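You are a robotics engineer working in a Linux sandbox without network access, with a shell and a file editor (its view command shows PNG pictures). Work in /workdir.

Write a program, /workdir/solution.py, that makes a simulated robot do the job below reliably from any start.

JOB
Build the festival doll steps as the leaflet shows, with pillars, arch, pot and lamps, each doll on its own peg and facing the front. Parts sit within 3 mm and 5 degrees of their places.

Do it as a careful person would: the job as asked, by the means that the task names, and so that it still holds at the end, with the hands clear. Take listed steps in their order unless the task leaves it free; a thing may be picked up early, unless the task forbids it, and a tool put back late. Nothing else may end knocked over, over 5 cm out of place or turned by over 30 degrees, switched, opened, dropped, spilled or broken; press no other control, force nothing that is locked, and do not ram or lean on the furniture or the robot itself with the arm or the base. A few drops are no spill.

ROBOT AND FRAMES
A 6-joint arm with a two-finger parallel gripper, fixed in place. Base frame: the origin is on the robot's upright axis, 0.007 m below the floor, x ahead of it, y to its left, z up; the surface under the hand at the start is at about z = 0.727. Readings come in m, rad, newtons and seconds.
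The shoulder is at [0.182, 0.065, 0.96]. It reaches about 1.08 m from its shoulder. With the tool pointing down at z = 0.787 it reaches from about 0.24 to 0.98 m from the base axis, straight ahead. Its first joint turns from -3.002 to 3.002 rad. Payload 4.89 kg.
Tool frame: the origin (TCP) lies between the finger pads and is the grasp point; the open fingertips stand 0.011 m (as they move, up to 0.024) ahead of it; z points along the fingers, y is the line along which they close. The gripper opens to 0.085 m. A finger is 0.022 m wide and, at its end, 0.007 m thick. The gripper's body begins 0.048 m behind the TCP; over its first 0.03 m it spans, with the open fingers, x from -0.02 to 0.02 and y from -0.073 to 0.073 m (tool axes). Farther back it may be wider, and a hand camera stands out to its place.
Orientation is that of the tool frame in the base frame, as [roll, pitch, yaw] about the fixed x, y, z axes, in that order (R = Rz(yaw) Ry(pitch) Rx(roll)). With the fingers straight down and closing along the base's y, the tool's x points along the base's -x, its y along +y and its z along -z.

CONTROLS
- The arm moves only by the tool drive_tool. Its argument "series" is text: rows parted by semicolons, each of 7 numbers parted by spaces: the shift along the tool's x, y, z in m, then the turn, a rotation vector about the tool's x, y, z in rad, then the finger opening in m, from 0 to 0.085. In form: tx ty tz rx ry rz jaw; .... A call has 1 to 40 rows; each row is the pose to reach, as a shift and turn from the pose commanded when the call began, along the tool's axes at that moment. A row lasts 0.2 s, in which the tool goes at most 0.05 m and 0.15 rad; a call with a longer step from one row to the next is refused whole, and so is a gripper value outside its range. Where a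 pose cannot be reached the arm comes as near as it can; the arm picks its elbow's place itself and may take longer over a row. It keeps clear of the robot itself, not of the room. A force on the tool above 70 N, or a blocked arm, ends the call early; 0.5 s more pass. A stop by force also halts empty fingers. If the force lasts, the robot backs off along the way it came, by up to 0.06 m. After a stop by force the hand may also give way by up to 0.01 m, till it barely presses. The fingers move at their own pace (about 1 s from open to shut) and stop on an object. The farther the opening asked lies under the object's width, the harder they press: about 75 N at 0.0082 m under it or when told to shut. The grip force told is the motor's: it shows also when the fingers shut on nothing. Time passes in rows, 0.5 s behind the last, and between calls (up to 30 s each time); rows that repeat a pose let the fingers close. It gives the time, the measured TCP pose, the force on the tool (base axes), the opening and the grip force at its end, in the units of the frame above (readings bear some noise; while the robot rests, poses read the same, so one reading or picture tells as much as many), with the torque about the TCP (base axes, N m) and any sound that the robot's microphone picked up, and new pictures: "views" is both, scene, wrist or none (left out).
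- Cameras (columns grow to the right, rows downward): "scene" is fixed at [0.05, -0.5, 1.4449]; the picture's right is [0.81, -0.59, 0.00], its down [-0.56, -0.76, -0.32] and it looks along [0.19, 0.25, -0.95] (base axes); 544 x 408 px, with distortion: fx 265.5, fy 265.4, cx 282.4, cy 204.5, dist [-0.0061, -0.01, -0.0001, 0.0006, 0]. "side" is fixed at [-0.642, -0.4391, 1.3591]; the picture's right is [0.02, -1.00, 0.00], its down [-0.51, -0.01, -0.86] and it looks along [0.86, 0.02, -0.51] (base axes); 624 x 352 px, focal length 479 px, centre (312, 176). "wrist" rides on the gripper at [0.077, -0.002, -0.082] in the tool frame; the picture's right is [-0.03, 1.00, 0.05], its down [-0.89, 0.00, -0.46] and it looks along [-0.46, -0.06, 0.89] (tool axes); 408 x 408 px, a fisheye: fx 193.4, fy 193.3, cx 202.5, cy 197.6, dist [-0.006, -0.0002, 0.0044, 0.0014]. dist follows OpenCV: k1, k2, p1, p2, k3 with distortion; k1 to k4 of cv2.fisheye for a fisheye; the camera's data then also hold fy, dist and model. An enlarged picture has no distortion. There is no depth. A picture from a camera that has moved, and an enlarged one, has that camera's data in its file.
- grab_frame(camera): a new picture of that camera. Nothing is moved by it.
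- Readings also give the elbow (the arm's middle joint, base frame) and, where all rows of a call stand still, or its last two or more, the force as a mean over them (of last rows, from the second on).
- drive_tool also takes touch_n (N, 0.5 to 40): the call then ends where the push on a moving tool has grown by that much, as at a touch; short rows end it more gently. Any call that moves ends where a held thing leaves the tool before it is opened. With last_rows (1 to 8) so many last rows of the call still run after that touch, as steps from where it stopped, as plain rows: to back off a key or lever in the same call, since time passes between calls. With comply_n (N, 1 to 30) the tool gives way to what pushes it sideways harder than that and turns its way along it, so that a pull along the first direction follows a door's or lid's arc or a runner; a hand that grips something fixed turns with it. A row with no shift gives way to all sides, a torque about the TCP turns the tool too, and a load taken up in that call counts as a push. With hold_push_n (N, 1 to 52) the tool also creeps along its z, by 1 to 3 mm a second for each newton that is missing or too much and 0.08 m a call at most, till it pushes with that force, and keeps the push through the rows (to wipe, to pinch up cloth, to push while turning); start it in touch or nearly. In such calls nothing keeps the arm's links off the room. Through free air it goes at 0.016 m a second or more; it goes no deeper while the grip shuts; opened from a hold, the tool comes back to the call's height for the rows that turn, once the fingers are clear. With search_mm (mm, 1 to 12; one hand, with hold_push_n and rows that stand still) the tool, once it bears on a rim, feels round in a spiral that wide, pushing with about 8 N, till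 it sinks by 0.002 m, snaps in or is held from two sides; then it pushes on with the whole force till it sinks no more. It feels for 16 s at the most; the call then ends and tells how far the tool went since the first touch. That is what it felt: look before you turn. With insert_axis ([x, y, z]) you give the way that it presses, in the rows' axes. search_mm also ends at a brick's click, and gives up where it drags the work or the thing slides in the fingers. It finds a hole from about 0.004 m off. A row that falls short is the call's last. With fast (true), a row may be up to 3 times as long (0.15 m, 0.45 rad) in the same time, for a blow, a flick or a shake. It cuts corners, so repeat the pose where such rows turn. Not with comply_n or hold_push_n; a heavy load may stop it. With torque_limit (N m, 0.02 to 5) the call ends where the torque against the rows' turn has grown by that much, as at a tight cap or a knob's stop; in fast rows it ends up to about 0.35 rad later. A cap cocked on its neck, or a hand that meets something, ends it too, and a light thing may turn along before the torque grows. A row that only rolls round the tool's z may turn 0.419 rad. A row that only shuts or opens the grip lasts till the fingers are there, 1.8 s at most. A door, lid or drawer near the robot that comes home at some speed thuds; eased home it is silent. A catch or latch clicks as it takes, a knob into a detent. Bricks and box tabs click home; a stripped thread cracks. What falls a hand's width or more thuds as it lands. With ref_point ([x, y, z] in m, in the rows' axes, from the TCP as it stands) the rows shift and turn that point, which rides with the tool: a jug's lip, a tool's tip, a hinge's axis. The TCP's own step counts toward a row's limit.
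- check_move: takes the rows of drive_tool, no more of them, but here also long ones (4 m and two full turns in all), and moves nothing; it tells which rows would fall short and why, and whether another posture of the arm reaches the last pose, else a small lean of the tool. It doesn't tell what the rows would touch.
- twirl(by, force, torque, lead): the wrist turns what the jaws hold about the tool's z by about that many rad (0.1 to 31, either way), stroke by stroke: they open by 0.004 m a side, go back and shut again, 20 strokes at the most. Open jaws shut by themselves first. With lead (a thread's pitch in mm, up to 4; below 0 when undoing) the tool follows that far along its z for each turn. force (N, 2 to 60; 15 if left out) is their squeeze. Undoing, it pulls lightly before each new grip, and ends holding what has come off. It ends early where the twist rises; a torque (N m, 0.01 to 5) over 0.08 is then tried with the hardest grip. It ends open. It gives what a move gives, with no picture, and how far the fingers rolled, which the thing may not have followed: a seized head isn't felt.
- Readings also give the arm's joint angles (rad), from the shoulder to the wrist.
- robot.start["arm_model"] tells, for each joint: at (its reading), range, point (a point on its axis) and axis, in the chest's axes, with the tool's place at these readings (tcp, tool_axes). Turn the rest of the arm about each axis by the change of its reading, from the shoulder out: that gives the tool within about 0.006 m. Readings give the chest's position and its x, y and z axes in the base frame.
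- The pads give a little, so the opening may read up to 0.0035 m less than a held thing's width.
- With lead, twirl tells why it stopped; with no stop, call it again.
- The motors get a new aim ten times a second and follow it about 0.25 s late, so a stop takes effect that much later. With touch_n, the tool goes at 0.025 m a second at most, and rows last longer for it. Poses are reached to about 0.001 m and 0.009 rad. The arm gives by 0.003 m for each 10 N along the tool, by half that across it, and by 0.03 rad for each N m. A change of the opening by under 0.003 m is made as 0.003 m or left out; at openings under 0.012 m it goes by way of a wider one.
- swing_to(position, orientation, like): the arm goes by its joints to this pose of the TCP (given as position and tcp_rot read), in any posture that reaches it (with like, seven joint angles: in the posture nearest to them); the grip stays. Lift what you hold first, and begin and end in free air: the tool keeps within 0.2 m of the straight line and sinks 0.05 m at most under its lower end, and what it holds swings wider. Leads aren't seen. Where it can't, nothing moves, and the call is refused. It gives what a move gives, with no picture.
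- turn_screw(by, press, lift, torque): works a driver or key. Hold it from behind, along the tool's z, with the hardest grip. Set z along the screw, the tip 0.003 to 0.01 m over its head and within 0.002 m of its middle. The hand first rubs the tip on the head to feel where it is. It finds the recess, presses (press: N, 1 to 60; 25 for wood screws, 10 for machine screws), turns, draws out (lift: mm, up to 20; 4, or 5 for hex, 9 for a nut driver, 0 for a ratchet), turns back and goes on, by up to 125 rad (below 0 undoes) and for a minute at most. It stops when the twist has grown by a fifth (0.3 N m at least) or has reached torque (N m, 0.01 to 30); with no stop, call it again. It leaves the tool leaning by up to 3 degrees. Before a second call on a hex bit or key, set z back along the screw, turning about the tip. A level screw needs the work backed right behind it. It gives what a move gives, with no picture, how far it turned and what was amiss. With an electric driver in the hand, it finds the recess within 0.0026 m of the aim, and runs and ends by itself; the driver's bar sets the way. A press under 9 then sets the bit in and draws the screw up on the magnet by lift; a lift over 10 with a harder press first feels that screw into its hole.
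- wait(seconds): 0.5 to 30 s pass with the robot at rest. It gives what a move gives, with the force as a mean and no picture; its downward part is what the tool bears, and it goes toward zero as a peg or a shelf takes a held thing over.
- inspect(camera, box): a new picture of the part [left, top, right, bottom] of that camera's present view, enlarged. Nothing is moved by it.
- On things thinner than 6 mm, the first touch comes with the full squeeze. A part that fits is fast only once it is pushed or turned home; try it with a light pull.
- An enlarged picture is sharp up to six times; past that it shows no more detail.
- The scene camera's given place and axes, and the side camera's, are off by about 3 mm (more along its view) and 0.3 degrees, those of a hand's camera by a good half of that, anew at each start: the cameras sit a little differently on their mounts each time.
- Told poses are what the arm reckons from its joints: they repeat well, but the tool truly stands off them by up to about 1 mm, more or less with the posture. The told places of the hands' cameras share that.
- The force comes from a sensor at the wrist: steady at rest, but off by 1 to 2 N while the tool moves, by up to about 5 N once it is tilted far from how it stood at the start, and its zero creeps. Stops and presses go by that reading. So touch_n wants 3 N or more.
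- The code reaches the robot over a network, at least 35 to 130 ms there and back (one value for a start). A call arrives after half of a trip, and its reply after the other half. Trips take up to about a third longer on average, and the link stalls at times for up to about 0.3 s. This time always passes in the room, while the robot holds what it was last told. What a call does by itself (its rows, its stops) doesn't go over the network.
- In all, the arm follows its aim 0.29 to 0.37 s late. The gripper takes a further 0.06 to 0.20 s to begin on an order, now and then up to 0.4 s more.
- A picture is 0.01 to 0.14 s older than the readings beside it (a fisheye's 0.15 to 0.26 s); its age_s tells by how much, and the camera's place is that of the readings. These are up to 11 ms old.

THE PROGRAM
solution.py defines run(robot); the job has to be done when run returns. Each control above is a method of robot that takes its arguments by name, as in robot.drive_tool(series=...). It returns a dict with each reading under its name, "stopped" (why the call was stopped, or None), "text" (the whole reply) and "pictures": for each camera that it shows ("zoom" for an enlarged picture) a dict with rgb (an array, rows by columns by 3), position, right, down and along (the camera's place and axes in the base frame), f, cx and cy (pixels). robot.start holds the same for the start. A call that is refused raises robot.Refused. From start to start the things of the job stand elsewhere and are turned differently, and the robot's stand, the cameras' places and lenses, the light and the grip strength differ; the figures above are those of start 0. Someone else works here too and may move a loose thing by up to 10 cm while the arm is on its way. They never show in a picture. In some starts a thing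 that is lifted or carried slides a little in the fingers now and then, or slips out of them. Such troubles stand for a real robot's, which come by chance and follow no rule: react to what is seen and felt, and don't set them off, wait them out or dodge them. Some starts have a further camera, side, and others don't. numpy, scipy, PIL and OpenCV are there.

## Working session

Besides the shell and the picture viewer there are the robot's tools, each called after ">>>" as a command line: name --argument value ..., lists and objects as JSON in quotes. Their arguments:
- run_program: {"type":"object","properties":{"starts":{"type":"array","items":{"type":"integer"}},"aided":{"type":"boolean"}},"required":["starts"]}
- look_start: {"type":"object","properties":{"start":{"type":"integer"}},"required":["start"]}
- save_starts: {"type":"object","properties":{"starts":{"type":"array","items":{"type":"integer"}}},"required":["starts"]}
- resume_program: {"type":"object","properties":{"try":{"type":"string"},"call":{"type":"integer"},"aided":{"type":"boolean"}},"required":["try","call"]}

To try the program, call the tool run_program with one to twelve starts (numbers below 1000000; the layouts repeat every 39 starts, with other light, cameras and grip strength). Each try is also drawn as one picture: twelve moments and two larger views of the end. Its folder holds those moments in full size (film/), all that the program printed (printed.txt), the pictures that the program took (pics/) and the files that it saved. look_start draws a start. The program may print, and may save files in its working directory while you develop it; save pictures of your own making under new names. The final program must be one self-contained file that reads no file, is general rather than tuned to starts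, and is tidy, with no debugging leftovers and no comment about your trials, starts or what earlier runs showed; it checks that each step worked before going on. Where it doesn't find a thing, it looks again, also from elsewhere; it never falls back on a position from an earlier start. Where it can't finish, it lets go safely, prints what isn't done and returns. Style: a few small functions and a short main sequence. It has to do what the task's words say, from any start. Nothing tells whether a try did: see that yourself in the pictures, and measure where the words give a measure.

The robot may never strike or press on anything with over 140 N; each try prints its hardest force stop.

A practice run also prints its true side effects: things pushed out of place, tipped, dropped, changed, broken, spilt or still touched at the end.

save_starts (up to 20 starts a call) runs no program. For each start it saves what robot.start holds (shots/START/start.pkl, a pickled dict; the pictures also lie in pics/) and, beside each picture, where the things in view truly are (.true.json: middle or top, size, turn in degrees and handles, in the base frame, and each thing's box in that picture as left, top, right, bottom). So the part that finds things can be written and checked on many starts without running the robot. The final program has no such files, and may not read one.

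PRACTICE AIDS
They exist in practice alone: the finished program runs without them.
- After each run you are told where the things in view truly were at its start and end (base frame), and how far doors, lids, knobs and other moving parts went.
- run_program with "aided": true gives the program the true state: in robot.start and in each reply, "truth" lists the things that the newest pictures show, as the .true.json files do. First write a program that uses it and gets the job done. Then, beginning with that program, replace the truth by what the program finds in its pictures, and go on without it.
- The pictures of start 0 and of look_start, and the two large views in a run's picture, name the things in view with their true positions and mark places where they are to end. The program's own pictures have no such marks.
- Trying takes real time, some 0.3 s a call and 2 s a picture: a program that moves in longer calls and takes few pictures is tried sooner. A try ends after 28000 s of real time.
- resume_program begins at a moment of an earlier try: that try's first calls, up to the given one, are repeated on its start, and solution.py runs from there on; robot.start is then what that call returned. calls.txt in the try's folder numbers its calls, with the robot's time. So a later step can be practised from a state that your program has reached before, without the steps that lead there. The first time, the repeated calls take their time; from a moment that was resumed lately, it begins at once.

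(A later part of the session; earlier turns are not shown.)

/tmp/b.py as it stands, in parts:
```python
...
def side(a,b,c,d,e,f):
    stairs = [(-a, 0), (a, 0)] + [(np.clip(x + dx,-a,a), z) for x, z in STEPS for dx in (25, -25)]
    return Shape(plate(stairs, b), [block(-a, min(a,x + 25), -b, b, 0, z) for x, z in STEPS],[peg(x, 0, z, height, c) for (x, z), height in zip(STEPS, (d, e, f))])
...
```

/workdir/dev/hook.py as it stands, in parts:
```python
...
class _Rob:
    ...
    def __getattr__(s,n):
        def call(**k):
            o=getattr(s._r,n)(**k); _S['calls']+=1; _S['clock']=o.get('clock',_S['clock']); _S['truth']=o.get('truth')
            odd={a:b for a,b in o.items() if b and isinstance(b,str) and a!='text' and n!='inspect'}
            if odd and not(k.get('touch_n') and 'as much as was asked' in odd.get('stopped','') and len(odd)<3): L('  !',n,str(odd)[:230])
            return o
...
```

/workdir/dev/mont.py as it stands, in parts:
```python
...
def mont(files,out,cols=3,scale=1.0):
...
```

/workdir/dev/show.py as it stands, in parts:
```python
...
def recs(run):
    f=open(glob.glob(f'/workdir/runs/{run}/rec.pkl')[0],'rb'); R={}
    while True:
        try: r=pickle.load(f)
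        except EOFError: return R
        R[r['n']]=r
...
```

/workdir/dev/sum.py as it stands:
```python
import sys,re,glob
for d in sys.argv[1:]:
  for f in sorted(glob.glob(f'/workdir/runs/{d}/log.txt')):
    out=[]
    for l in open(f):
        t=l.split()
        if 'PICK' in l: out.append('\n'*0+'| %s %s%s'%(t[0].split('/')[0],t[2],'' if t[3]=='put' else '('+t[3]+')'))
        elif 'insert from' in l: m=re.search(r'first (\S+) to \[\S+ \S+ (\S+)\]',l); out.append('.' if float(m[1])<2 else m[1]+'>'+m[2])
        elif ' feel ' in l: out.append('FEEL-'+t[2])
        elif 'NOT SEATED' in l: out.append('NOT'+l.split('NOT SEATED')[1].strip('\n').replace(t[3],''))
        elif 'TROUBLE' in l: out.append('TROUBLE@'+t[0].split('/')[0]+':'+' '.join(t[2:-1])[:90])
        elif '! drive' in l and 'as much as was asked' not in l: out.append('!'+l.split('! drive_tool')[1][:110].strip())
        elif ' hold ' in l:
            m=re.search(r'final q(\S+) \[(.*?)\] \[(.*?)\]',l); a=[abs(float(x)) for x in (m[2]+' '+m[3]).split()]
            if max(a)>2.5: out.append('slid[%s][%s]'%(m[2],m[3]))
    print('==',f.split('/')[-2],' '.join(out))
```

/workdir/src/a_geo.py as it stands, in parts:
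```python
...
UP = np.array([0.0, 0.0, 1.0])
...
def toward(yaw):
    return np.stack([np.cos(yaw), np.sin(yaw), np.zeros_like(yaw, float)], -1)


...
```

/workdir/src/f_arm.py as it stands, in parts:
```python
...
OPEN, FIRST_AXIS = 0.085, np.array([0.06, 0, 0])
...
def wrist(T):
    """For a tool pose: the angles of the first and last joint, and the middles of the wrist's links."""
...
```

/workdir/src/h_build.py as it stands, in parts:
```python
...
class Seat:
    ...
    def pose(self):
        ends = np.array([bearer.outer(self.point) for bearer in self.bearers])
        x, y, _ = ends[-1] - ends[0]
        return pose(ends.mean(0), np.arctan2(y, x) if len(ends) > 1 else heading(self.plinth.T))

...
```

>>> run_program --starts '[41,44,48,58,64,67,74,75,85,91,100,111]' --aided true

```text
start 41: the program ran to its end; ended at 1011 s after 656 calls; force stops 0; side effects: none; picture: runs/022_start41/film.png
truly, at the start (base frame, m): doll steps plinth middle [0.286, -0.342, 0.739], turned -143.0 degrees; white stepped side middle [0.441, -0.275, 0.799], turned 45.0 degrees; white stepped side middle [0.476, -0.241, 0.799], turned 45.0 degrees; red tread middle [-0.001, -0.432, 0.743], turned 45.0 degrees; red tread middle [0.055, -0.47, 0.743], turned 46.0 degrees; red tread middle [0.113, -0.543, 0.743], turned 54.0 degrees; gold pillar middle [0.324, -0.139, 0.773], turned -121.0 degrees; gold pillar middle [0.35, -0.095, 0.773], turned 72.0 degrees; green arch middle [0.199, -0.589, 0.748], turned -140.0 degrees; white doll middle [0.41, -0.031, 0.75], turned -128.0 degrees; orange doll middle [0.448, 0.028, 0.753], turned -175.0 degrees; purple doll middle [0.47, -0.178, 0.75], turned 127.0 degrees; blue doll middle [0.581, -0.106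, 0.755], turned -172.0 degrees; pink doll middle [0.573, -0.225, 0.754], turned 73.0 degrees; yellow doll middle [0.41, -0.126, 0.755], turned -64.0 degrees; red doll middle [0.543, -0.248, 0.759], turned -164.0 degrees
truly, at the end (base frame, m): doll steps plinth middle [0.286, -0.342, 0.739], turned -143.0 degrees; white stepped side middle [0.223, -0.41, 0.805], turned -143.0 degrees; white stepped side middle [0.37, -0.3, 0.805], turned -143.0 degrees; red tread middle [0.297, -0.355, 0.82], turned 37.0 degrees; red tread middle [0.325, -0.394, 0.859], turned 37.0 degrees; red tread middle [0.268, -0.316, 0.781], turned 37.0 degrees; gold pillar middle [0.252, -0.449, 0.907], turned -148.0 degrees; gold pillar middle [0.399, -0.339, 0.907], turned 56.0 degrees; green arch middle [0.326, -0.394, 0.967], turned -143.0 degrees; white doll middle [0.311, -0.284, 0.806], turned -143.0 degrees; orange doll middle [0.268, -0.316, 0.809], turned -143.0 degrees; purple doll middle [0.226, -0.348, 0.806], turned -143.0 degrees; blue doll middle [0.34, -0.323, 0.85], turned -144.0 degrees; pink doll middle [0.296, -0.354, 0.849], turned -143.0 degrees; yellow doll middle [0.255, -0.387, 0.85], turned -143.0 degrees; red doll middle [0.367, -0.362, 0.892], turned -143.0 degrees
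Trying again: the arm stopped: stopped in row 11: the arm was blocked (upper arm on something outside); the commanded pose is now the measured one
The doll steps are built.
real 1134 s, cpu 86 s, 150 views

start 44: the program ran to its end; ended at 1127 s after 685 calls; force stops 0; side effects: none; picture: runs/022_start44/film.png
truly, at the start (base frame, m): doll steps plinth middle [0.408, -0.429, 0.738], turned -133.0 degrees; white stepped side middle [0.54, -0.329, 0.798], turned 50.0 degrees; white stepped side middle [0.571, -0.292, 0.798], turned 50.0 degrees; red tread middle [0.061, -0.549, 0.741], turned 71.0 degrees; red tread middle [0.173, -0.556, 0.742], turned 50.0 degrees; red tread middle [0.228, -0.624, 0.742], turned 50.0 degrees; gold pillar middle [0.419, -0.242, 0.773], turned -122.0 degrees; gold pillar middle [0.42, -0.182, 0.773], turned 13.0 degrees; green arch middle [0.285, -0.661, 0.748], turned -127.0 degrees; white doll middle [0.475, -0.06, 0.749], turned -158.0 degrees; orange doll middle [0.528, -0.127, 0.752], turned 22.0 degrees; purple doll middle [0.564, -0.103, 0.749], turned 170.0 degrees; blue doll middle [0.516, -0.024, 0.755], turned 55.0 degrees; pink doll middle [0.637, -0.294, 0.753], turned -111.0 degrees; yellow doll middle [0.652, -0.157, 0.755], turned -59.0 degrees; red doll middle [0.503, -0.172, 0.758], turned 116.0 degrees
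truly, at the end (base frame, m): doll steps plinth middle [0.408, -0.43, 0.738], turned -133.0 degrees; white stepped side middle [0.484, -0.374, 0.804], turned -133.0 degrees; white stepped side middle [0.357, -0.508, 0.804], turned -133.0 degrees; red tread middle [0.42, -0.441, 0.82], turned 46.0 degrees; red tread middle [0.456, -0.475, 0.859], turned 47.0 degrees; red tread middle [0.385, -0.409, 0.781], turned 46.0 degrees; gold pillar middle [0.52, -0.408, 0.907], turned -125.0 degrees; gold pillar middle [0.392, -0.541, 0.907], turned -10.0 degrees; green arch middle [0.456, -0.475, 0.967], turned -134.0 degrees; white doll middle [0.422, -0.37, 0.806], turned -133.0 degrees; orange doll middle [0.385, -0.409, 0.809], turned -134.0 degrees; purple doll middle [0.348, -0.448, 0.806], turned -133.0 degrees; blue doll middle [0.456, -0.402, 0.85], turned -133.0 degrees; pink doll middle [0.419, -0.441, 0.848], turned -132.0 degrees; yellow doll middle [0.382, -0.479, 0.85], turned -133.0 degrees; red doll middle [0.492, -0.436, 0.892], turned -133.0 degrees
The doll steps are built.
real 1244 s, cpu 90 s, 156 views

start 48: the program ran to its end; ended at 172 s after 93 calls; force stops 0; side effects: none; picture: runs/022_start48/film.png
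truly, at the start (base frame, m): doll steps plinth middle [0.435, -0.338, 0.733], turned -135.0 degrees; white stepped side middle [0.58, -0.268, 0.791], turned 43.0 degrees; white stepped side middle [0.614, -0.236, 0.791], turned 43.0 degrees; red tread middle [0.118, -0.451, 0.736], turned 46.0 degrees; red tread middle [0.217, -0.455, 0.736], turned 49.0 degrees; red tread middle [0.241, -0.533, 0.736], turned 39.0 degrees; gold pillar middle [0.477, -0.172, 0.766], turned 35.0 degrees; gold pillar middle [0.487, -0.116, 0.766], turned -126.0 degrees; green arch middle [0.322, -0.572, 0.742], turned 61.0 degrees; white doll middle [0.6, 0.02, 0.744], turned 152.0 degrees; orange doll middle [0.53, -0.021, 0.746], turned 121.0 degrees; purple doll middle [0.723, -0.178, 0.744], turned 88.0 degrees; blue doll middle [0.606, -0.174, 0.748], turned 72.0 degrees; pink doll middle [0.681, -0.213, 0.747], turned -157.0 degrees; yellow doll middle [0.593, -0.063, 0.748], turned -117.0 degrees; red doll middle [0.682, -0.147, 0.752], turned 163.0 degrees
truly, at the end (base frame, m): doll steps plinth middle [0.435, -0.338, 0.733], turned -135.0 degrees; white stepped side middle [0.416, -0.371, 0.808], turned -161.0 degrees; white stepped side middle [0.51, -0.287, 0.797], turned -135.0 degrees; red tread middle [0.118, -0.451, 0.736], turned 46.0 degrees; red tread middle [0.217, -0.455, 0.736], turned 49.0 degrees; red tread middle [0.241, -0.533, 0.736], turned 39.0 degrees; gold pillar middle [0.477, -0.172, 0.766], turned 35.0 degrees; gold pillar middle [0.487, -0.116, 0.766], turned -126.0 degrees; green arch middle [0.322, -0.572, 0.742], turned 61.0 degrees; white doll middle [0.6, 0.02, 0.744], turned 152.0 degrees; orange doll middle [0.53, -0.021, 0.746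], turned 121.0 degrees; purple doll middle [0.723, -0.178, 0.744], turned 88.0 degrees; blue doll middle [0.606, -0.174, 0.748], turned 72.0 degrees; pink doll middle [0.681, -0.213, 0.747], turned -157.0 degrees; yellow doll middle [0.593, -0.063, 0.748], turned -117.0 degrees; red doll middle [0.682, -0.147, 0.752], turned 163.0 degrees
Trying again: the arm stopped: stopped in row 26: the held thing left the tool; the commanded pose is now the measured one
Not finished: the arm stopped: stopped in row 26: the held thing left the tool; the commanded pose is now the measured one. Not in place: side, tread, tread, tread, arch, pillar, pillar, lamp, lamp, pot, red, green, blue, yellow, pink, orange, white, purple
real 277 s, cpu 33 s, 26 views

start 58: the program ran to its end; ended at 250 s after 140 calls; force stops 0; side effects: golu side0 is still touched; picture: runs/022_start58/film.png
truly, at the start (base frame, m): doll steps plinth middle [0.299, -0.315, 0.739], turned -148.0 degrees; white stepped side middle [0.457, -0.202, 0.8], turned 49.0 degrees; white stepped side middle [0.489, -0.165, 0.8], turned 49.0 degrees; red tread middle [0.022, -0.4, 0.743], turned 46.0 degrees; red tread middle [0.086, -0.448, 0.743], turned 46.0 degrees; red tread middle [0.125, -0.518, 0.743], turned 45.0 degrees; gold pillar middle [0.329, -0.118, 0.774], turned -107.0 degrees; gold pillar middle [0.327, -0.056, 0.774], turned -137.0 degrees; green arch middle [0.212, -0.568, 0.749], turned -147.0 degrees; white doll middle [0.58, -0.032, 0.751], turned 69.0 degrees; orange doll middle [0.385, 0.002, 0.754], turned -128.0 degrees; purple doll middle [0.521, 0.032, 0.751], turned -68.0 degrees; blue doll middle [0.48, 0.006, 0.756], turned -147.0 degrees; pink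 doll middle [0.415, 0.06, 0.755], turned -143.0 degrees; yellow doll middle [0.485, -0.08, 0.756], turned 106.0 degrees; red doll middle [0.441, 0.092, 0.76], turned -31.0 degrees
truly, at the end (base frame, m): doll steps plinth middle [0.299, -0.315, 0.739], turned -148.0 degrees; white stepped side middle [0.226, -0.379, 0.849], turned -148.0 degrees; white stepped side middle [0.388, -0.28, 0.806], turned -148.0 degrees; red tread middle [0.022, -0.4, 0.743], turned 46.0 degrees; red tread middle [0.086, -0.448, 0.743], turned 46.0 degrees; red tread middle [0.125, -0.518, 0.743], turned 45.0 degrees; gold pillar middle [0.329, -0.118, 0.774], turned -107.0 degrees; gold pillar middle [0.327, -0.056, 0.774], turned -137.0 degrees; green arch middle [0.212, -0.568, 0.749], turned -147.0 degrees; white doll middle [0.58, -0.032, 0.751], turned 69.0 degrees; orange doll middle [0.385, 0.002, 0.754], turned -128.0 degrees; purple doll middle [0.521, 0.032, 0.751], turned -68.0 degrees; blue doll middle [0.48, 0.006, 0.756], turned -147.0 degrees; pink doll middle [0.415, 0.06, 0.755], turned -143.0 degrees; yellow doll middle [0.485, -0.08, 0.756], turned 106.0 degrees; red doll middle [0.441, 0.092, 0.76], turned -31.0 degrees
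Trying again: the side does not go home
Not finished: the side does not go home. Not in place: side, tread, tread, tread, arch, pillar, pillar, lamp, lamp, pot, red, green, blue, yellow, pink, orange, white, purple
real 425 s, cpu 43 s, 38 views

start 64: the program ran to its end; ended at 1064 s after 686 calls; force stops 0; side effects: none; picture: runs/022_start64/film.png
truly, at the start (base frame, m): doll steps plinth middle [0.345, -0.35, 0.735], turned -144.0 degrees; white stepped side middle [0.48, -0.28, 0.793], turned 45.0 degrees; white stepped side middle [0.514, -0.246, 0.793], turned 45.0 degrees; red tread middle [0.04, -0.449, 0.738], turned 44.0 degrees; red tread middle [0.087, -0.502, 0.738], turned -139.0 degrees; red tread middle [0.196, -0.554, 0.735], turned -150.0 degrees; gold pillar middle [0.348, -0.155, 0.768], turned 108.0 degrees; gold pillar middle [0.365, -0.108, 0.768], turned 167.0 degrees; green arch middle [0.226, -0.603, 0.744], turned 31.0 degrees; white doll middle [0.503, -0.014, 0.746], turned 10.0 degrees; orange doll middle [0.523, -0.176, 0.748], turned -122.0 degrees; purple doll middle [0.549, -0.068, 0.746], turned -40.0 degrees; blue doll middle [0.463, -0.136, 0.751], turned -151.0 degrees; pink doll middle [0.515, -0.126, 0.749], turned 58.0 degrees; yellow doll middle [0.587, -0.239, 0.751], turned 154.0 degrees; red doll middle [0.41, -0.053, 0.754], turned 92.0 degrees
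truly, at the end (base frame, m): doll steps plinth middle [0.345, -0.35, 0.735], turned -144.0 degrees; white stepped side middle [0.283, -0.416, 0.799], turned -144.0 degrees; white stepped side middle [0.428, -0.311, 0.799], turned -144.0 degrees; red tread middle [0.355, -0.363, 0.814], turned 36.0 degrees; red tread middle [0.383, -0.402, 0.852], turned -144.0 degrees; red tread middle [0.328, -0.325, 0.776], turned -144.0 degrees; gold pillar middle [0.455, -0.349, 0.898], turned 110.0 degrees; gold pillar middle [0.31, -0.455, 0.898], turned 138.0 degrees; green arch middle [0.382, -0.402, 0.957], turned 36.0 degrees; white doll middle [0.369, -0.293, 0.8], turned -144.0 degrees; orange doll middle [0.328, -0.325, 0.803], turned -143.0 degrees; purple doll middle [0.285, -0.355, 0.8], turned -144.0 degrees; blue doll middle [0.397, -0.334, 0.843], turned -144.0 degrees; pink doll middle [0.355, -0.364, 0.842], turned -145.0 degrees; yellow doll middle [0.312, -0.393, 0.843], turned -144.0 degrees; red doll middle [0.425, -0.372, 0.884], turned -145.0 degrees
Trying again: something has been moved
The doll steps are built.
real 1166 s, cpu 90 s, 160 views

start 67: the program ran to its end; ended at 1085 s after 670 calls; force stops 0; side effects: none; picture: runs/022_start67/film.png
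truly, at the start (base frame, m): doll steps plinth middle [0.317, -0.295, 0.735], turned -136.0 degrees; white stepped side middle [0.453, -0.213, 0.794], turned 47.0 degrees; white stepped side middle [0.486, -0.179, 0.794], turned 47.0 degrees; red tread middle [0.036, -0.377, 0.739], turned 50.0 degrees; red tread middle [0.081, -0.434, 0.739], turned -126.0 degrees; red tread middle [0.138, -0.469, 0.739], turned -131.0 degrees; gold pillar middle [0.347, -0.115, 0.769], turned 43.0 degrees; gold pillar middle [0.358, -0.061, 0.769], turned 103.0 degrees; green arch middle [0.208, -0.534, 0.744], turned 71.0 degrees; white doll middle [0.49, -0.127, 0.746], turned 172.0 degrees; orange doll middle [0.5, -0.078, 0.749], turned 20.0 degrees; purple doll middle [0.558, -0.023, 0.746], turned -26.0 degrees; blue doll middle [0.387, -0.011, 0.751], turned 115.0 degrees; pink doll middle [0.404, 0.047, 0.75], turned -55.0 degrees; yellow doll middle [0.409, -0.052, 0.751], turned -149.0 degrees; red doll middle [0.444, 0.062, 0.755], turned 26.0 degrees
truly, at the end (base frame, m): doll steps plinth middle [0.317, -0.295, 0.735], turned -136.0 degrees; white stepped side middle [0.264, -0.369, 0.799], turned -136.0 degrees; white stepped side middle [0.393, -0.244, 0.799], turned -136.0 degrees; red tread middle [0.329, -0.307, 0.814], turned 44.0 degrees; red tread middle [0.362, -0.34, 0.852], turned -136.0 degrees; red tread middle [0.296, -0.273, 0.777], turned -136.0 degrees; gold pillar middle [0.298, -0.404, 0.899], turned 20.0 degrees; gold pillar middle [0.427, -0.278, 0.899], turned 90.0 degrees; green arch middle [0.362, -0.34, 0.958], turned 44.0 degrees; white doll middle [0.334, -0.237, 0.801], turned -136.0 degrees; orange doll middle [0.296, -0.273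, 0.804], turned -136.0 degrees; purple doll middle [0.259, -0.309, 0.801], turned -135.0 degrees; blue doll middle [0.366, -0.27, 0.844], turned -136.0 degrees; pink doll middle [0.329, -0.307, 0.842], turned -135.0 degrees; yellow doll middle [0.292, -0.343, 0.844], turned -135.0 degrees; red doll middle [0.398, -0.304, 0.885], turned -136.0 degrees
Trying again: the arm fell short of its goal
The doll steps are built.
real 1173 s, cpu 87 s, 152 views

start 74: the program ran to its end; ended at 1093 s after 655 calls; force stops 0; side effects: none; picture: runs/022_start74/film.png
truly, at the start (base frame, m): doll steps plinth middle [0.426, -0.361, 0.734], turned -45.0 degrees; white stepped side middle [0.545, -0.267, 0.792], turned 49.0 degrees; white stepped side middle [0.575, -0.232, 0.792], turned 49.0 degrees; red tread middle [0.116, -0.45, 0.738], turned 54.0 degrees; red tread middle [0.183, -0.511, 0.738], turned 52.0 degrees; red tread middle [0.242, -0.547, 0.738], turned 49.0 degrees; gold pillar middle [0.406, -0.172, 0.767], turned -23.0 degrees; gold pillar middle [0.456, -0.108, 0.767], turned 169.0 degrees; green arch middle [0.297, -0.615, 0.743], turned -109.0 degrees; white doll middle [0.578, -0.164, 0.745], turned 67.0 degrees; orange doll middle [0.693, -0.169, 0.747], turned -95.0 degrees; purple doll middle [0.634, -0.092, 0.745], turned -145.0 degrees; blue doll middle [0.624, -0.155, 0.749], turned 58.0 degrees; pink doll middle [0.519, 0.027, 0.748], turned -23.0 degrees; yellow doll middle [0.646, -0.232, 0.749], turned 51.0 degrees; red doll middle [0.473, -0.027, 0.753], turned 98.0 degrees
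truly, at the end (base frame, m): doll steps plinth middle [0.426, -0.361, 0.734], turned -45.0 degrees; white stepped side middle [0.376, -0.287, 0.797], turned -45.0 degrees; white stepped side middle [0.501, -0.412, 0.797], turned -45.0 degrees; red tread middle [0.405, -0.382, 0.775], turned 135.0 degrees; red tread middle [0.438, -0.349, 0.812], turned 135.0 degrees; red tread middle [0.471, -0.317, 0.849], turned 134.0 degrees; gold pillar middle [0.534, -0.379, 0.896], turned -28.0 degrees; gold pillar middle [0.409, -0.254, 0.896], turned 144.0 degrees; green arch middle [0.472, -0.316, 0.954], turned -45.0 degrees; white doll middle [0.369, -0.346, 0.799], turned -45.0 degrees; orange doll middle [0.406, -0.382, 0.801], turned -45.0 degrees; purple doll middle [0.441, -0.418, 0.799], turned -45.0 degrees; blue doll middle [0.402, -0.312, 0.841], turned -44.0 degrees; pink doll middle [0.439, -0.349, 0.84], turned -44.0 degrees; yellow doll middle [0.474, -0.386, 0.841], turned -44.0 degrees; red doll middle [0.436, -0.28, 0.882], turned -41.0 degrees
The doll steps are built.
real 1229 s, cpu 91 s, 151 views

start 75: the program ran to its end; ended at 578 s after 349 calls; force stops 0; side effects: none; picture: runs/022_start75/film.png
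truly, at the start (base frame, m): doll steps plinth middle [0.285, -0.428, 0.735], turned -150.0 degrees; white stepped side middle [0.458, -0.364, 0.795], turned 41.0 degrees; white stepped side middle [0.495, -0.332, 0.795], turned 41.0 degrees; red tread middle [-0.001, -0.489, 0.739], turned 35.0 degrees; red tread middle [0.042, -0.555, 0.739], turned 40.0 degrees; red tread middle [0.09, -0.611, 0.739], turned 44.0 degrees; gold pillar middle [0.343, -0.254, 0.769], turned -93.0 degrees; gold pillar middle [0.384, -0.18, 0.769], turned 125.0 degrees; green arch middle [0.173, -0.655, 0.744], turned 22.0 degrees; white doll middle [0.514, -0.127, 0.746], turned 145.0 degrees; orange doll middle [0.494, -0.188, 0.749], turned -32.0 degrees; purple doll middle [0.475, -0.065, 0.746], turned 160.0 degrees; blue doll middle [0.625, -0.29, 0.751], turned 150.0 degrees; pink doll middle [0.583, -0.195, 0.75], turned 139.0 degrees; yellow doll middle [0.384, -0.134, 0.751], turned 168.0 degrees; red doll middle [0.418, -0.106, 0.755], turned 108.0 degrees
truly, at the end (base frame, m): doll steps plinth middle [0.285, -0.428, 0.735], turned -150.0 degrees; white stepped side middle [0.214, -0.489, 0.801], turned -150.0 degrees; white stepped side middle [0.373, -0.396, 0.801], turned -150.0 degrees; red tread middle [0.269, -0.401, 0.777], turned 30.0 degrees; red tread middle [0.317, -0.485, 0.855], turned 30.0 degrees; red tread middle [0.294, -0.442, 0.816], turned 30.0 degrees; gold pillar middle [0.397, -0.438, 0.903], turned -104.0 degrees; gold pillar middle [0.384, -0.18, 0.769], turned 125.0 degrees; green arch middle [0.173, -0.655, 0.744], turned 22.0 degrees; white doll middle [0.514, -0.127, 0.746], turned 145.0 degrees; orange doll middle [0.494, -0.188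, 0.749], turned -32.0 degrees; purple doll middle [0.475, -0.065, 0.746], turned 160.0 degrees; blue doll middle [0.625, -0.29, 0.751], turned 150.0 degrees; pink doll middle [0.583, -0.195, 0.75], turned 139.0 degrees; yellow doll middle [0.384, -0.134, 0.751], turned 168.0 degrees; red doll middle [0.363, -0.457, 0.889], turned -149.0 degrees
Trying again: the arm stopped: stopped in row 11: the arm was blocked; the commanded pose is now the measured one
Trying again: the arm stopped: stopped in row 4: the arm was blocked; the commanded pose is now the measured one
Trying again: the arm stopped: stopped in row 5: the arm was blocked; the commanded pose is now the measured one
Trying again: the arm stopped: stopped in row 8: the arm was blocked (upper arm on something outside); the commanded pose is now the measured one
Not finished: the arm fell short of its goal. Not in place: arch, pillar, lamp, lamp, blue, yellow, pink, orange, white, purple
real 718 s, cpu 58 s, 81 views

start 85: the program ran to its end; ended at 1049 s after 646 calls; force stops 0; side effects: none; picture: runs/022_start85/film.png
truly, at the start (base frame, m): doll steps plinth middle [0.42, -0.211, 0.747], turned -124.0 degrees; white stepped side middle [0.544, -0.136, 0.804], turned 52.0 degrees; white stepped side middle [0.573, -0.099, 0.804], turned 52.0 degrees; red tread middle [0.152, -0.34, 0.75], turned 46.0 degrees; red tread middle [0.214, -0.377, 0.75], turned 46.0 degrees; red tread middle [0.267, -0.437, 0.75], turned 34.0 degrees; gold pillar middle [0.439, -0.037, 0.779], turned 5.0 degrees; gold pillar middle [0.437, 0.005, 0.779], turned 24.0 degrees; green arch middle [0.327, -0.482, 0.756], turned 52.0 degrees; white doll middle [0.5, 0.136, 0.757], turned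 54.0 degrees; orange doll middle [0.47, 0.092, 0.76], turned 77.0 degrees; purple doll middle [0.456, 0.052, 0.757], turned 176.0 degrees; blue doll middle [0.633, 0.049, 0.762], turned 32.0 degrees; pink doll middle [0.673, -0.032, 0.761], turned 135.0 degrees; yellow doll middle [0.511, 0.019, 0.762], turned 36.0 degrees; red doll middle [0.647, -0.074, 0.766], turned 172.0 degrees
truly, at the end (base frame, m): doll steps plinth middle [0.42, -0.211, 0.747], turned -124.0 degrees; white stepped side middle [0.484, -0.148, 0.81], turned -124.0 degrees; white stepped side middle [0.384, -0.293, 0.81], turned -124.0 degrees; red tread middle [0.472, -0.246, 0.861], turned 55.0 degrees; red tread middle [0.434, -0.22, 0.824], turned 55.0 degrees; red tread middle [0.396, -0.195, 0.787], turned 56.0 degrees; gold pillar middle [0.522, -0.174, 0.907], turned 10.0 degrees; gold pillar middle [0.422, -0.32, 0.907], turned -12.0 degrees; green arch middle [0.472, -0.247, 0.965], turned 56.0 degrees; white doll middle [0.425, -0.154, 0.811], turned -126.0 degrees; orange doll middle [0.397, -0.195, 0.814], turned -124.0 degrees; purple doll middle [0.368, -0.237, 0.811], turned -124.0 degrees; blue doll middle [0.464, -0.179, 0.853], turned -124.0 degrees; pink doll middle [0.434, -0.22, 0.852], turned -125.0 degrees; yellow doll middle [0.405, -0.262, 0.853], turned -124.0 degrees; red doll middle [0.501, -0.205, 0.894], turned -124.0 degrees
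The doll steps are built.
real 1178 s, cpu 88 s, 150 views

start 91: the program ran to its end; ended at 1092 s after 685 calls; force stops 0; side effects: none; picture: runs/022_start91/film.png
truly, at the start (base frame, m): doll steps plinth middle [0.467, -0.293, 0.749], turned -127.0 degrees; white stepped side middle [0.607, -0.214, 0.81], turned 44.0 degrees; white stepped side middle [0.642, -0.179, 0.81], turned 44.0 degrees; red tread middle [0.155, -0.37, 0.753], turned 44.0 degrees; red tread middle [0.213, -0.411, 0.753], turned 47.0 degrees; red tread middle [0.257, -0.456, 0.753], turned 48.0 degrees; gold pillar middle [0.486, -0.11, 0.784], turned -173.0 degrees; gold pillar middle [0.507, -0.062, 0.784], turned -119.0 degrees; green arch middle [0.303, -0.535, 0.759], turned 42.0 degrees; white doll middle [0.652, 0.037, 0.76], turned -170.0 degrees; orange doll middle [0.594, 0.074, 0.763], turned 124.0 degrees; purple doll middle [0.561, 0.045, 0.76], turned -64.0 degrees; blue doll middle [0.715, -0.042, 0.765], turned 90.0 degrees; pink doll middle [0.733, -0.176, 0.764], turned 1.0 degrees; yellow doll middle [0.697, -0.11, 0.765], turned -54.0 degrees; red doll middle [0.628, -0.039, 0.769], turned 18.0 degrees
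truly, at the end (base frame, m): doll steps plinth middle [0.467, -0.293, 0.749], turned -127.0 degrees; white stepped side middle [0.424, -0.378, 0.816], turned -127.0 degrees; white stepped side middle [0.537, -0.229, 0.816], turned -128.0 degrees; red tread middle [0.481, -0.303, 0.832], turned 52.0 degrees; red tread middle [0.519, -0.333, 0.871], turned 53.0 degrees; red tread middle [0.442, -0.273, 0.792], turned 53.0 degrees; gold pillar middle [0.577, -0.259, 0.92], turned -174.0 degrees; gold pillar middle [0.462, -0.408, 0.92], turned -150.0 degrees; green arch middle [0.519, -0.334, 0.981], turned 52.0 degrees; white doll middle [0.476, -0.231, 0.817], turned -127.0 degrees; orange doll middle [0.443, -0.274, 0.82], turned -126.0 degrees; purple doll middle [0.41, -0.317, 0.817], turned -127.0 degrees; blue doll middle [0.514, -0.26, 0.862], turned -127.0 degrees; pink doll middle [0.48, -0.302, 0.861], turned -127.0 degrees; yellow doll middle [0.447, -0.345, 0.862], turned -127.0 degrees; red doll middle [0.552, -0.29, 0.905], turned -127.0 degrees
The doll steps are built.
real 1257 s, cpu 95 s, 157 views

start 100: the program ran to its end; ended at 1098 s after 695 calls; force stops 0; side effects: none; picture: runs/022_start100/film.png
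truly, at the start (base frame, m): doll steps plinth middle [0.36, -0.339, 0.741], turned -137.0 degrees; white stepped side middle [0.525, -0.278, 0.799], turned 39.0 degrees; white stepped side middle [0.562, -0.248, 0.799], turned 39.0 degrees; red tread middle [0.064, -0.389, 0.744], turned 45.0 degrees; red tread middle [0.114, -0.453, 0.744], turned 35.0 degrees; red tread middle [0.162, -0.51, 0.744], turned 32.0 degrees; gold pillar middle [0.403, -0.155, 0.774], turned -138.0 degrees; gold pillar middle [0.457, -0.115, 0.774], turned 96.0 degrees; green arch middle [0.246, -0.552, 0.75], turned 21.0 degrees; white doll middle [0.618, -0.049, 0.752], turned 151.0 degrees; orange doll middle [0.59, -0.205, 0.754], turned -79.0 degrees; purple doll middle [0.511, -0.023, 0.752], turned 180.0 degrees; blue doll middle [0.518, -0.127, 0.756], turned -40.0 degrees; pink doll middle [0.626, -0.271, 0.755], turned -60.0 degrees; yellow doll middle [0.578, -0.109, 0.756], turned 11.0 degrees; red doll middle [0.565, 0.014, 0.76], turned 21.0 degrees
truly, at the end (base frame, m): doll steps plinth middle [0.36, -0.339, 0.741], turned -137.0 degrees; white stepped side middle [0.306, -0.412, 0.805], turned -137.0 degrees; white stepped side middle [0.437, -0.29, 0.805], turned -137.0 degrees; red tread middle [0.34, -0.317, 0.782], turned 43.0 degrees; red tread middle [0.405, -0.386, 0.858], turned 43.0 degrees; red tread middle [0.372, -0.352, 0.82], turned 43.0 degrees; gold pillar middle [0.469, -0.324, 0.904], turned -145.0 degrees; gold pillar middle [0.338, -0.447, 0.904], turned 59.0 degrees; green arch middle [0.404, -0.386, 0.963], turned 43.0 degrees; white doll middle [0.378, -0.282, 0.806], turned -136.0 degrees; orange doll middle [0.34, -0.318, 0.809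], turned -137.0 degrees; purple doll middle [0.302, -0.353, 0.806], turned -137.0 degrees; blue doll middle [0.409, -0.316, 0.849], turned -136.0 degrees; pink doll middle [0.371, -0.352, 0.848], turned -137.0 degrees; yellow doll middle [0.334, -0.387, 0.849], turned -137.0 degrees; red doll middle [0.442, -0.351, 0.89], turned -137.0 degrees
Trying again: the pot is not in the fingers
Trying again: the pot is not where it was
The doll steps are built.
real 1214 s, cpu 90 s, 161 views

start 111: the program ran to its end; ended at 257 s after 143 calls; force stops 0; side effects: golu side1 is still touched; picture: runs/022_start111/film.png
truly, at the start (base frame, m): doll steps plinth middle [0.426, -0.236, 0.733], turned -136.0 degrees; white stepped side middle [0.578, -0.142, 0.793], turned 49.0 degrees; white stepped side middle [0.61, -0.106, 0.793], turned 49.0 degrees; red tread middle [0.15, -0.336, 0.737], turned 49.0 degrees; red tread middle [0.217, -0.39, 0.737], turned 52.0 degrees; red tread middle [0.265, -0.434, 0.737], turned 49.0 degrees; gold pillar middle [0.464, -0.025, 0.767], turned 160.0 degrees; gold pillar middle [0.478, 0.035, 0.767], turned -132.0 degrees; green arch middle [0.329, -0.511, 0.743], turned -129.0 degrees; white doll middle [0.594, 0.106, 0.744], turned 7.0 degrees; orange doll middle [0.701, 0.038, 0.747], turned 69.0 degrees; purple doll middle [0.624, -0.061, 0.744], turned 71.0 degrees; blue doll middle [0.538, 0.012, 0.749], turned 19.0 degrees; pink doll middle [0.674, -0.093, 0.748], turned -73.0 degrees; yellow doll middle [0.526, 0.119, 0.749], turned -156.0 degrees; red doll middle [0.577, 0.044, 0.753], turned 105.0 degrees
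truly, at the end (base frame, m): doll steps plinth middle [0.426, -0.236, 0.733], turned -136.0 degrees; white stepped side middle [0.503, -0.184, 0.799], turned -136.0 degrees; white stepped side middle [0.37, -0.308, 0.838], turned -136.0 degrees; red tread middle [0.15, -0.336, 0.737], turned 49.0 degrees; red tread middle [0.217, -0.39, 0.737], turned 52.0 degrees; red tread middle [0.265, -0.434, 0.737], turned 49.0 degrees; gold pillar middle [0.464, -0.025, 0.767], turned 160.0 degrees; gold pillar middle [0.478, 0.035, 0.767], turned -132.0 degrees; green arch middle [0.329, -0.511, 0.743], turned -129.0 degrees; white doll middle [0.594, 0.106, 0.744], turned 7.0 degrees; orange doll middle [0.701, 0.038, 0.747], turned 69.0 degrees; purple doll middle [0.624, -0.061, 0.744], turned 71.0 degrees; blue doll middle [0.538, 0.012, 0.749], turned 19.0 degrees; pink doll middle [0.674, -0.093, 0.748], turned -73.0 degrees; yellow doll middle [0.526, 0.119, 0.749], turned -156.0 degrees; red doll middle [0.577, 0.044, 0.753], turned 105.0 degrees
Trying again: the side does not go home
Not finished: the side does not go home. Not in place: side, tread, tread, tread, arch, pillar, pillar, lamp, lamp, pot, red, green, blue, yellow, pink, orange, white, purple
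real 422 s, cpu 40 s, 38 views
```

```bash
cd /workdir && python3 dev/sum.py '022*' | sed -E 's/\| [0-9]+ [a-z]+ \. (\|)/\1/g; s/\| [0-9]+ [a-z]+ \. (\|)/\1/g;s/\| [0-9]+ [a-z]+ \. (\|)/\1/g; s/\| [0-9]+ [a-z]+ \. (\|)/\1/g; s/\| [0-9]+ [a-z]+ \. (\|)/\1/g' | cut -c1-1200
```

```text
== 022_start100 | 210 pot TROUBLE@217:the pot is not in the fingers TROUBLE@222:the pot is not where it was | 639 lamp 6.5>0.1 | 672 lamp .
== 022_start111 | 85 side 9.7>3.8 10.5>3.0 11.6>10.2 14.8>13.7 14.5>13.9 11.4>9.6 TROUBLE@143:the side does not go home
== 022_start41 | 182 tread slid[-0.2 -0.0 0.8][6.2 -0.4 -2.1] . | 310 pillar . !{'stopped': 'stopped in row 11: the arm was blocked (upper arm on something outside); the commanded pose is n TROUBLE@335:the arm stopped: stopped in row 11: the arm was blocked (upper arm on something outside);  !{'hardest press of base, trunk or arm so far': '77 N'} !{'hardest press of base, trunk or arm so far': '77 N'} !{'hardest press of base, trunk or arm so far': '77 N'} | 344 pillar !{'hardest press of base, trunk or arm so far': '77 N'} !{'hardest press of base, trunk or arm so far': '77 N'} !{'hardest press of base, trunk or arm so far': '77 N'} !{'hardest press of base, trunk or arm so far': '77 N'} !{'hardest press of base, trunk or arm so far': '77 N'} !{'hardest press of base, trunk or arm so far': '77 N'} !{'hardest press of base, trunk or arm so far': '77 N'} !{'hardest press of base, trunk or arm so far': '77 N'} !{'hardest press of base, trunk or arm so far': '77 N'} !{'hardest press of base, trunk or arm so far': '77 N'} !{'hardest press of base, trunk or arm so far': '77 N'} !{'hardest press of base, trunk or arm so far': '77 N'} . !{'hardest press of base, trunk or arm so far': '77 
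== 022_start44 | 50 side 10.2>0.1 | 83 side 10.5>8.8 . | 472 yellow . NOT  [0.1 0.7 -0.5] tilt 0.0 turn 5.8 | 662 lamp .
== 022_start48 | 83 side !{'stopped': 'stopped in row 26: the held thing left the tool; the commanded pose is now the measured one', 'h TROUBLE@93:the arm stopped: stopped in row 26: the held thing left the tool; the commanded pose is no
== 022_start58 | 82 side 11.8>11.8 11.8>11.8 12.5>12.3 10.5>9.2 10.0>8.6 10.5>10.5 TROUBLE@140:the side does not go home
== 022_start64 | 82 side 10.6>-0.4 | 401 pink 6.5>0.7 | 434 blue TROUBLE@437:something has been moved | 660 lamp .
== 022_start67 | 154 tread !{'out of reach, approached as far as the arm can': "row 5 (row 5: the arm would meet the robot's body; short !{'out of reach, approached as far as the arm can': "row 1 (row 1: the arm would meet the robot's body; short TROUBLE@160:the arm fell short of its goal | 209 tread slid[0.0 -0.4 0.7][5.5 -0.5 -1.9] . | 646 lamp .
== 022_start74 | 630 lamp .
== 022_start75 | 50 side 10.0>9.7 . | 187 tread slid[0.2 -0.9 -0.0][6.6 -0.3 -1.1] . | 314 pillar . !{'stopped': 'stopped in row 11: the arm was blocked; the commanded pose is now the measured one', 'stopped in TROUBLE@339:the arm stopped: stopped in row 11: the arm was blocked; the commanded pose is now the mea !{'hardest press of base, trunk or arm so far': '55 N'} !{'stopped': 'stopped in row 4: the arm was blocked; the commanded pose is now the measured one', 'hardest pre TROUBLE@342:the arm stopped: stopped in row 4: the arm was blocked; the commanded pose is now the meas !{'hardest press of base, trunk or arm so far': '84 N'} !{'stopped': 'stopped in row 5: the arm was blocked; the commanded pose is now the measured one', 'hardest pre TROUBLE@345:the arm stopped: stopped in row 5: the arm was blocked; the commanded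 pose is now the meas !{'hardest press of base, trunk or arm so far': '84 N'} !{'stopped': 'stopped in row 8: the arm was blocked (upper arm on something outside); the commanded pose is no TROUBLE@348:the arm stopped: stopped in row 8: the arm was blocked (upper arm on something outside); t !{'hardest press of base, trunk or arm so far': '94 N'} TROUBLE@349:the arm 
== 022_start85 | 623 lamp .
== 022_start91 | 50 side 10.1>-1.1 | 83 side 10.6>8.6 10.5>9.6 10.9>-0.1 | 130 tread 7.9>0.1 | 415 pink(turn_aside) FEEL-set_down | 662 lamp .
```

```bash
cd /workdir && sed -i "s/and a!='text' and n!='inspect'/and a!='text' and 'hardest' not in a and n!='inspect'/" dev/hook.py; f(){ awk -F/ -v a=$2 -v b=$3 '$1>=a && $1<=b' runs/022_start$1/log.txt | grep -v "as much\|{'hardest" | cut -c1-135; }; f 58 42 112 | grep -v "hold\|calib"; echo; f 111 72 125| grep -v "fit examine"; echo; grep -B3 "SEATED red" runs/022_start74/log.txt; ./py -c "
from dev.lib import *
mont([cv2.imread(f) for f in sorted(glob.glob('runs/022_start75/film/*'))[-1:]+sorted(glob.glob('runs/022_start48/film/*'))[-1:]],'v/a.png',2)"
```

```text
46/94   fit examine side [17] q0.89 [-0.2 -0.4 -0.6][-0.4 -0.3 -0.1]
49/97   fit examine side [17, 18] q0.88 [-0.3 0.2 0.7][0.4 0.4 0.1]
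51/97 PICK side put yaw 90 lean -0 [-49 0 110] room 29.3
54/104   fit pick side [19] q0.71 [-0.0 0.2 0.0][-0.0 -0.0 -0.0]
58/115   width 49.8
61/122   fit insert plinth [20] q0.80 [0.1 -0.3 0.0][0.0 0.0 0.1]
65/133   insert from [0.2 0.4 15.5][0.0 -0.3 0.2] first 0.2 to [-0.3 0.4 0.2] F [-0.3 0.1 0.7]
71/140   fit examine side [22] q0.84 [-0.1 0.2 -1.0][0.2 0.1 0.0]
74/144   fit examine side [22, 23] q0.85 [-0.1 -0.0 0.5][-0.3 0.1 0.1]
74/144 SEATED side [-0.3 0.3 -0.3] tilt 0.1 turn 0.3
77/146   fit examine side [24] q0.74 [1.9 2.0 -2.9][0.6 -0.4 -0.5]
80/150   fit examine side [24, 25] q0.73 [-2.2 -2.2 2.9][-0.7 0.4 0.8]
82/150 PICK side put yaw 180 lean 0 [0 0 74] room 30.0
85/153   fit pick side [26] q0.86 [0.6 0.1 0.0][-0.0 -0.0 -0.1]
89/166   width 10.2
93/175   fit insert plinth [27] q0.92 [0.3 0.2 0.0][0.0 0.0 -0.0]
98/184   insert from [-0.1 0.2 15.3][-0.1 0.1 0.1] first 11.8 to [-0.8 0.2 11.8] F [0.4 -0.2 0.9]
101/187   fit insert plinth [29] q0.91 [-0.1 0.4 0.0][0.0 0.0 0.0]
105/195   insert from [-0.1 0.5 15.8][-0.3 -0.1 0.2] first 11.8 to [-0.5 0.9 11.8] F [-0.3 0.0 1.7]
108/198   fit insert plinth [31] q0.84 [-0.0 0.8 0.0][0.0 0.0 -0.2]
112/206   insert from [-2.1 0.6 15.7][0.1 -0.1 -0.3] first 12.5 to [-1.9 0.4 12.3] F [-0.5 -0.5 1.1]

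77/145 SEATED side [0.4 -0.2 0.0] tilt 0.1 turn 0.2
85/151 PICK side put yaw 0 lean -0 [0 0 73] room 19.9
89/160   fit pick side [26] q0.88 [-0.7 -0.1 0.0][0.0 0.0 0.1]
93/173   width 10.0
97/182   hold side [27] q0 0.80 qz 0.81 qf 0.87 final q0.80 [0.6 0.3 -0.0] [0.0 0.5 -0.1]
97/182   fit insert plinth [27] q0.94 [0.2 0.0 0.0][0.0 0.0 -0.1]
103/194   insert from [-0.4 -0.8 15.0][0.2 -0.3 -0.1] first 9.7 to [-1.5 -0.2 3.8] F [0.0 -0.9 1.2]
104/194   hold side [28] q0 0.85 qz 0.86 qf 0.89 final q0.85 [-0.0 0.3 0.0] [-0.1 0.0 0.0]
106/197   hold side [29] q0 0.84 qz 0.85 qf 0.87 final q0.84 [0.3 -0.3 -0.0] [-0.1 0.2 -0.0]
106/197   fit insert plinth [29] q0.91 [-0.0 0.1 0.0][0.0 0.0 -0.0]
110/206   insert from [0.1 0.6 15.3][0.1 0.1 0.0] first 10.5 to [-0.9 -0.1 3.0] F [0.6 0.7 0.5]
111/206   hold side [30] q0 0.89 qz 0.89 qf 0.90 final q0.89 [-0.0 -0.1 0.0] [0.1 -0.0 -0.1]
113/210   hold side [31] q0 0.83 qz 0.83 qf 0.88 final q0.83 [0.1 0.4 -0.0] [-0.0 0.2 0.1]
113/210   fit insert plinth [31] q0.93 [0.1 -0.1 0.0][0.0 0.0 -0.0]
118/219   insert from [1.6 -0.0 15.7][-0.3 -0.1 0.1] first 11.6 to [2.0 -0.1 10.2] F [0.5 -0.7 0.8]
119/219   hold side [32] q0 0.83 qz 0.86 qf 0.88 final q0.83 [0.0 0.0 -0.0] [0.0 -0.0 0.0]
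121/222   hold side [33] q0 0.81 qz 0.84 qf 0.87 final q0.81 [0.0 -0.0 -0.0] [-0.0 -0.1 -0.1]
121/222   fit insert plinth [33] q0.91 [0.4 -0.2 0.0][0.0 0.0 0.0]

271/458   fit find_facing ? [65] q0.82 [-0.1 -0.0 0.0][0.1 -0.1 0.0]
271/458   fit find_facing ? [66] q0.82 [0.1 0.0 0.0][0.0 0.0 -0.0]
271/458   facing red q0.82 d0.7 yaw -44.7
271/458 SEATED red [-0.4 -0.1 0.1] tilt 0.0 turn 0.3
```

View /workdir/runs/022_start75/film.png

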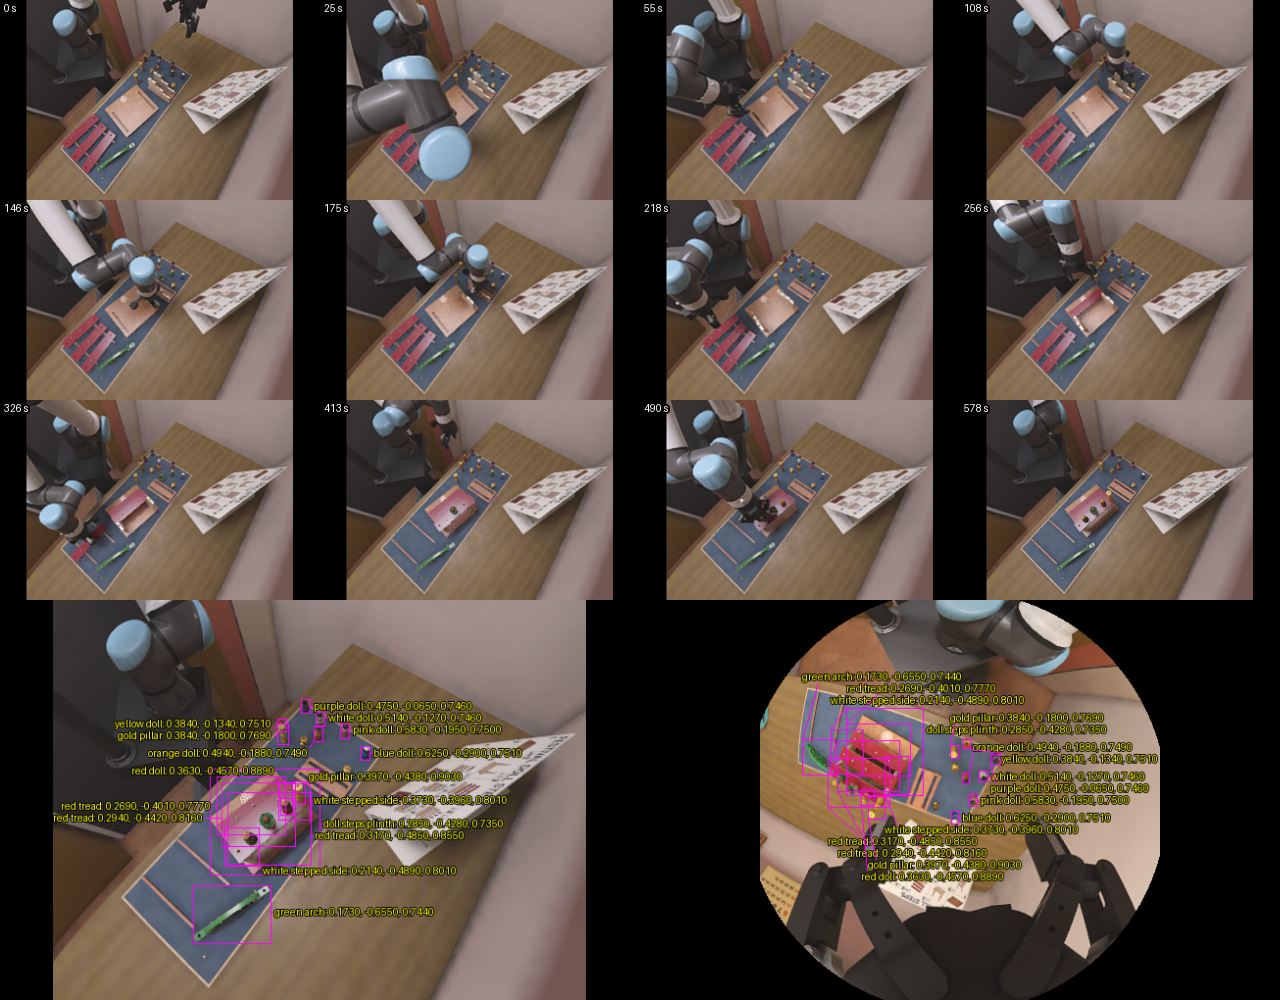

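```bash
cd /workdir && cat > /tmp/a.py <<'EOF'
from dev.show import *
S=pickle.load(open('shots/36/start.pkl','rb')); print(S['arm_model'])
def elbow(T):
    sw,_,links=wrist(T); w=links[-1]; out=toward(sw); r=(w-FIRST_AXIS)@out; h=w[2]-0.96; d=np.hypot(r,h)
    up=np.arctan2(h,r)+np.arccos(np.clip((.425**2+d*d-.392**2)/(2*.425*d),-1,1)); return sw,np.pi/2-up,FIRST_AXIS+out*.425*np.cos(up)+UP*(.96+.425*np.sin(up))
print(elbow(pose(S['position'],*S['tcp_rot'][::-1])),S['joint angles'])
for run in sorted(glob.glob('runs/022*')):
    R=recs(run[5:]); E=sorted((round(elbow(r['T'])[1],2),round(elbow(r['T'])[0],2),n) for n,r in R.items()); print(run,[(float(a),float(b),c) for a,b,c in E[:5]],sum(e[0]<0 for e in E))
ims=[cv2.imread(f) for f in glob.glob('shots/36/pics/*side.png')+glob.glob('shots/2/pics/*side.png')+glob.glob('shots/36/pics/*scene.png')+glob.glob('shots/2/pics/*scene.png')]
mont([cv2.resize(i,(624,440)) for i in ims],'v/a.png',2)
EOF
./py /tmp/a.py | cut -c1-1200; cat > solution.py <<'EOF'
def run(robot):
    s=robot.start; print(s['position'],s['tcp_rot'],s['joint angles'],s['elbow'])
EOF
```

```text
{'at': [-1.77168, -0.05323, 0.0, 1.80799, 1.7544, 1.57202, -1.77203], 'range': [[-2.96706, 2.96706], [-1.65806, 1.95477], [0.0, 0.0], [0.03491, 2.86234], [-1.15192, 4.76475], [-2.96706, 2.96706], [-3.05433, 3.05433]], 'point': [[0.06, 0.0, 0.0], [0.1952, -0.0275, 0.0], [0.1952, -0.0275, 0.0], [0.0714, 0.0208, 0.4244], [-0.0055, -0.3569, 0.3527], [0.1189, -0.3822, 0.3527], [0.0989, -0.4801, 0.2527]], 'axis': [[0.0, 0.0, 1.0], [0.9799, -0.1995, 0.0], [0.0, 0.0, 0.0], [0.9799, -0.1995, 0.0], [-0.9799, 0.1995, 0.0], [0.1995, 0.9799, 0.0003], [-0.0011, 0.0005, -1.0]], 'slides': [False, False, False, False, False, False, False], 'tcp': [0.0987, -0.4801, 0.1106], 'tool_axes':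 [[-1.0, -0.0003, 0.0011], [-0.0003, 1.0, 0.0005], [-0.0011, 0.0005, -1.0]]}
(np.float64(-1.7716618703103442), np.float64(-0.053350340419567654), array([0.0645, 0.0222, 1.3844])) [-1.772, -0.054, 0.0, 1.808, 1.754, 1.573, -1.772]
runs/022_start100 [(-0.49, -1.61, 57), (-0.46, -1.61, 4), (-0.44, -0.93, 58), (-0.43, -0.95, 5), (-0.31, -0.78, 86)] 59
runs/022_start111 [(-0.64, -1.4, 4), (-0.46, -0.61, 5), (-0.41, -1.76, 3), (-0.22, -0.88, 23), (-0.21, -0.66, 13)] 11
runs/022_start41 [(-0.72, -1.17, 80), (-0.71, -1.28, 5), (-0.6, -0.88, 81), (-0.56, -0.7, 74), (-0.55, -1.79, 4)] 84
runs/022_start44 [(-0.27, -1.11, 5), (-0.18, -0.76, 83), (-0.17, -0.84, 68), (-0.15, -0.59, 6), (-0.12, -0.93, 75)] 10
runs/022_start48 [(-0.38, -1.45, 4), (-0.29, -0.84, 5), (-0.19, -1.77, 3), (-0.04, -1.02, 23), (-0.02, -0.82, 13)] 5
runs/022_start58 [(-0.79, -0.92, 5), (-0.75, -1.78, 4), (-0.44, -0.27, 6), (-0.37, -1.3, 23), (-0.34, -0.98, 24)] 14
runs/022_start64 [(-0.56, -1.14, 5), (-0.54, -1.12, 106), (-0.46, -1.76, 4), (-0.46, -0.89, 74), (-0.44, -0.68, 81)] 57
runs/022_start67 [(-0.84, -1.22, 5), (-0.67, -1.79, 4), (-0.65, -1.04, 83), (-0.58, -1.36, 145), (-0.56, -0.59, 77)] 95
runs/022_start74 [(-0.4, -1.05, 5), (-0.34, -1.11, 80), (-0.34, -0.94, 79), (-0.27, -1.56, 4), (-0.27, -0.98, 81)] 29
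runs/022_start75 [(-0.42, -1.29, 5), (-0.3, -1.1, 76), (-0.28, -0.65, 61), (-0.25, -1.78, 4), (-0.25, -0.69, 6)] 22
runs/022_start85 [(-0.69, -1.51, 4), (-0.61, -1.72, 45), (-0.57, -0.69, 5), (-0.49, -1.18, 149), (-0.43, -0.98, 143)] 73
runs/022_start91 [(-0.49, -1.8, 42), (-0.45, -1.31, 4), (-0.28, -0.66, 5), (-0.26, -1.44, 43), (-0.25, -1.76, 3)] 33
```

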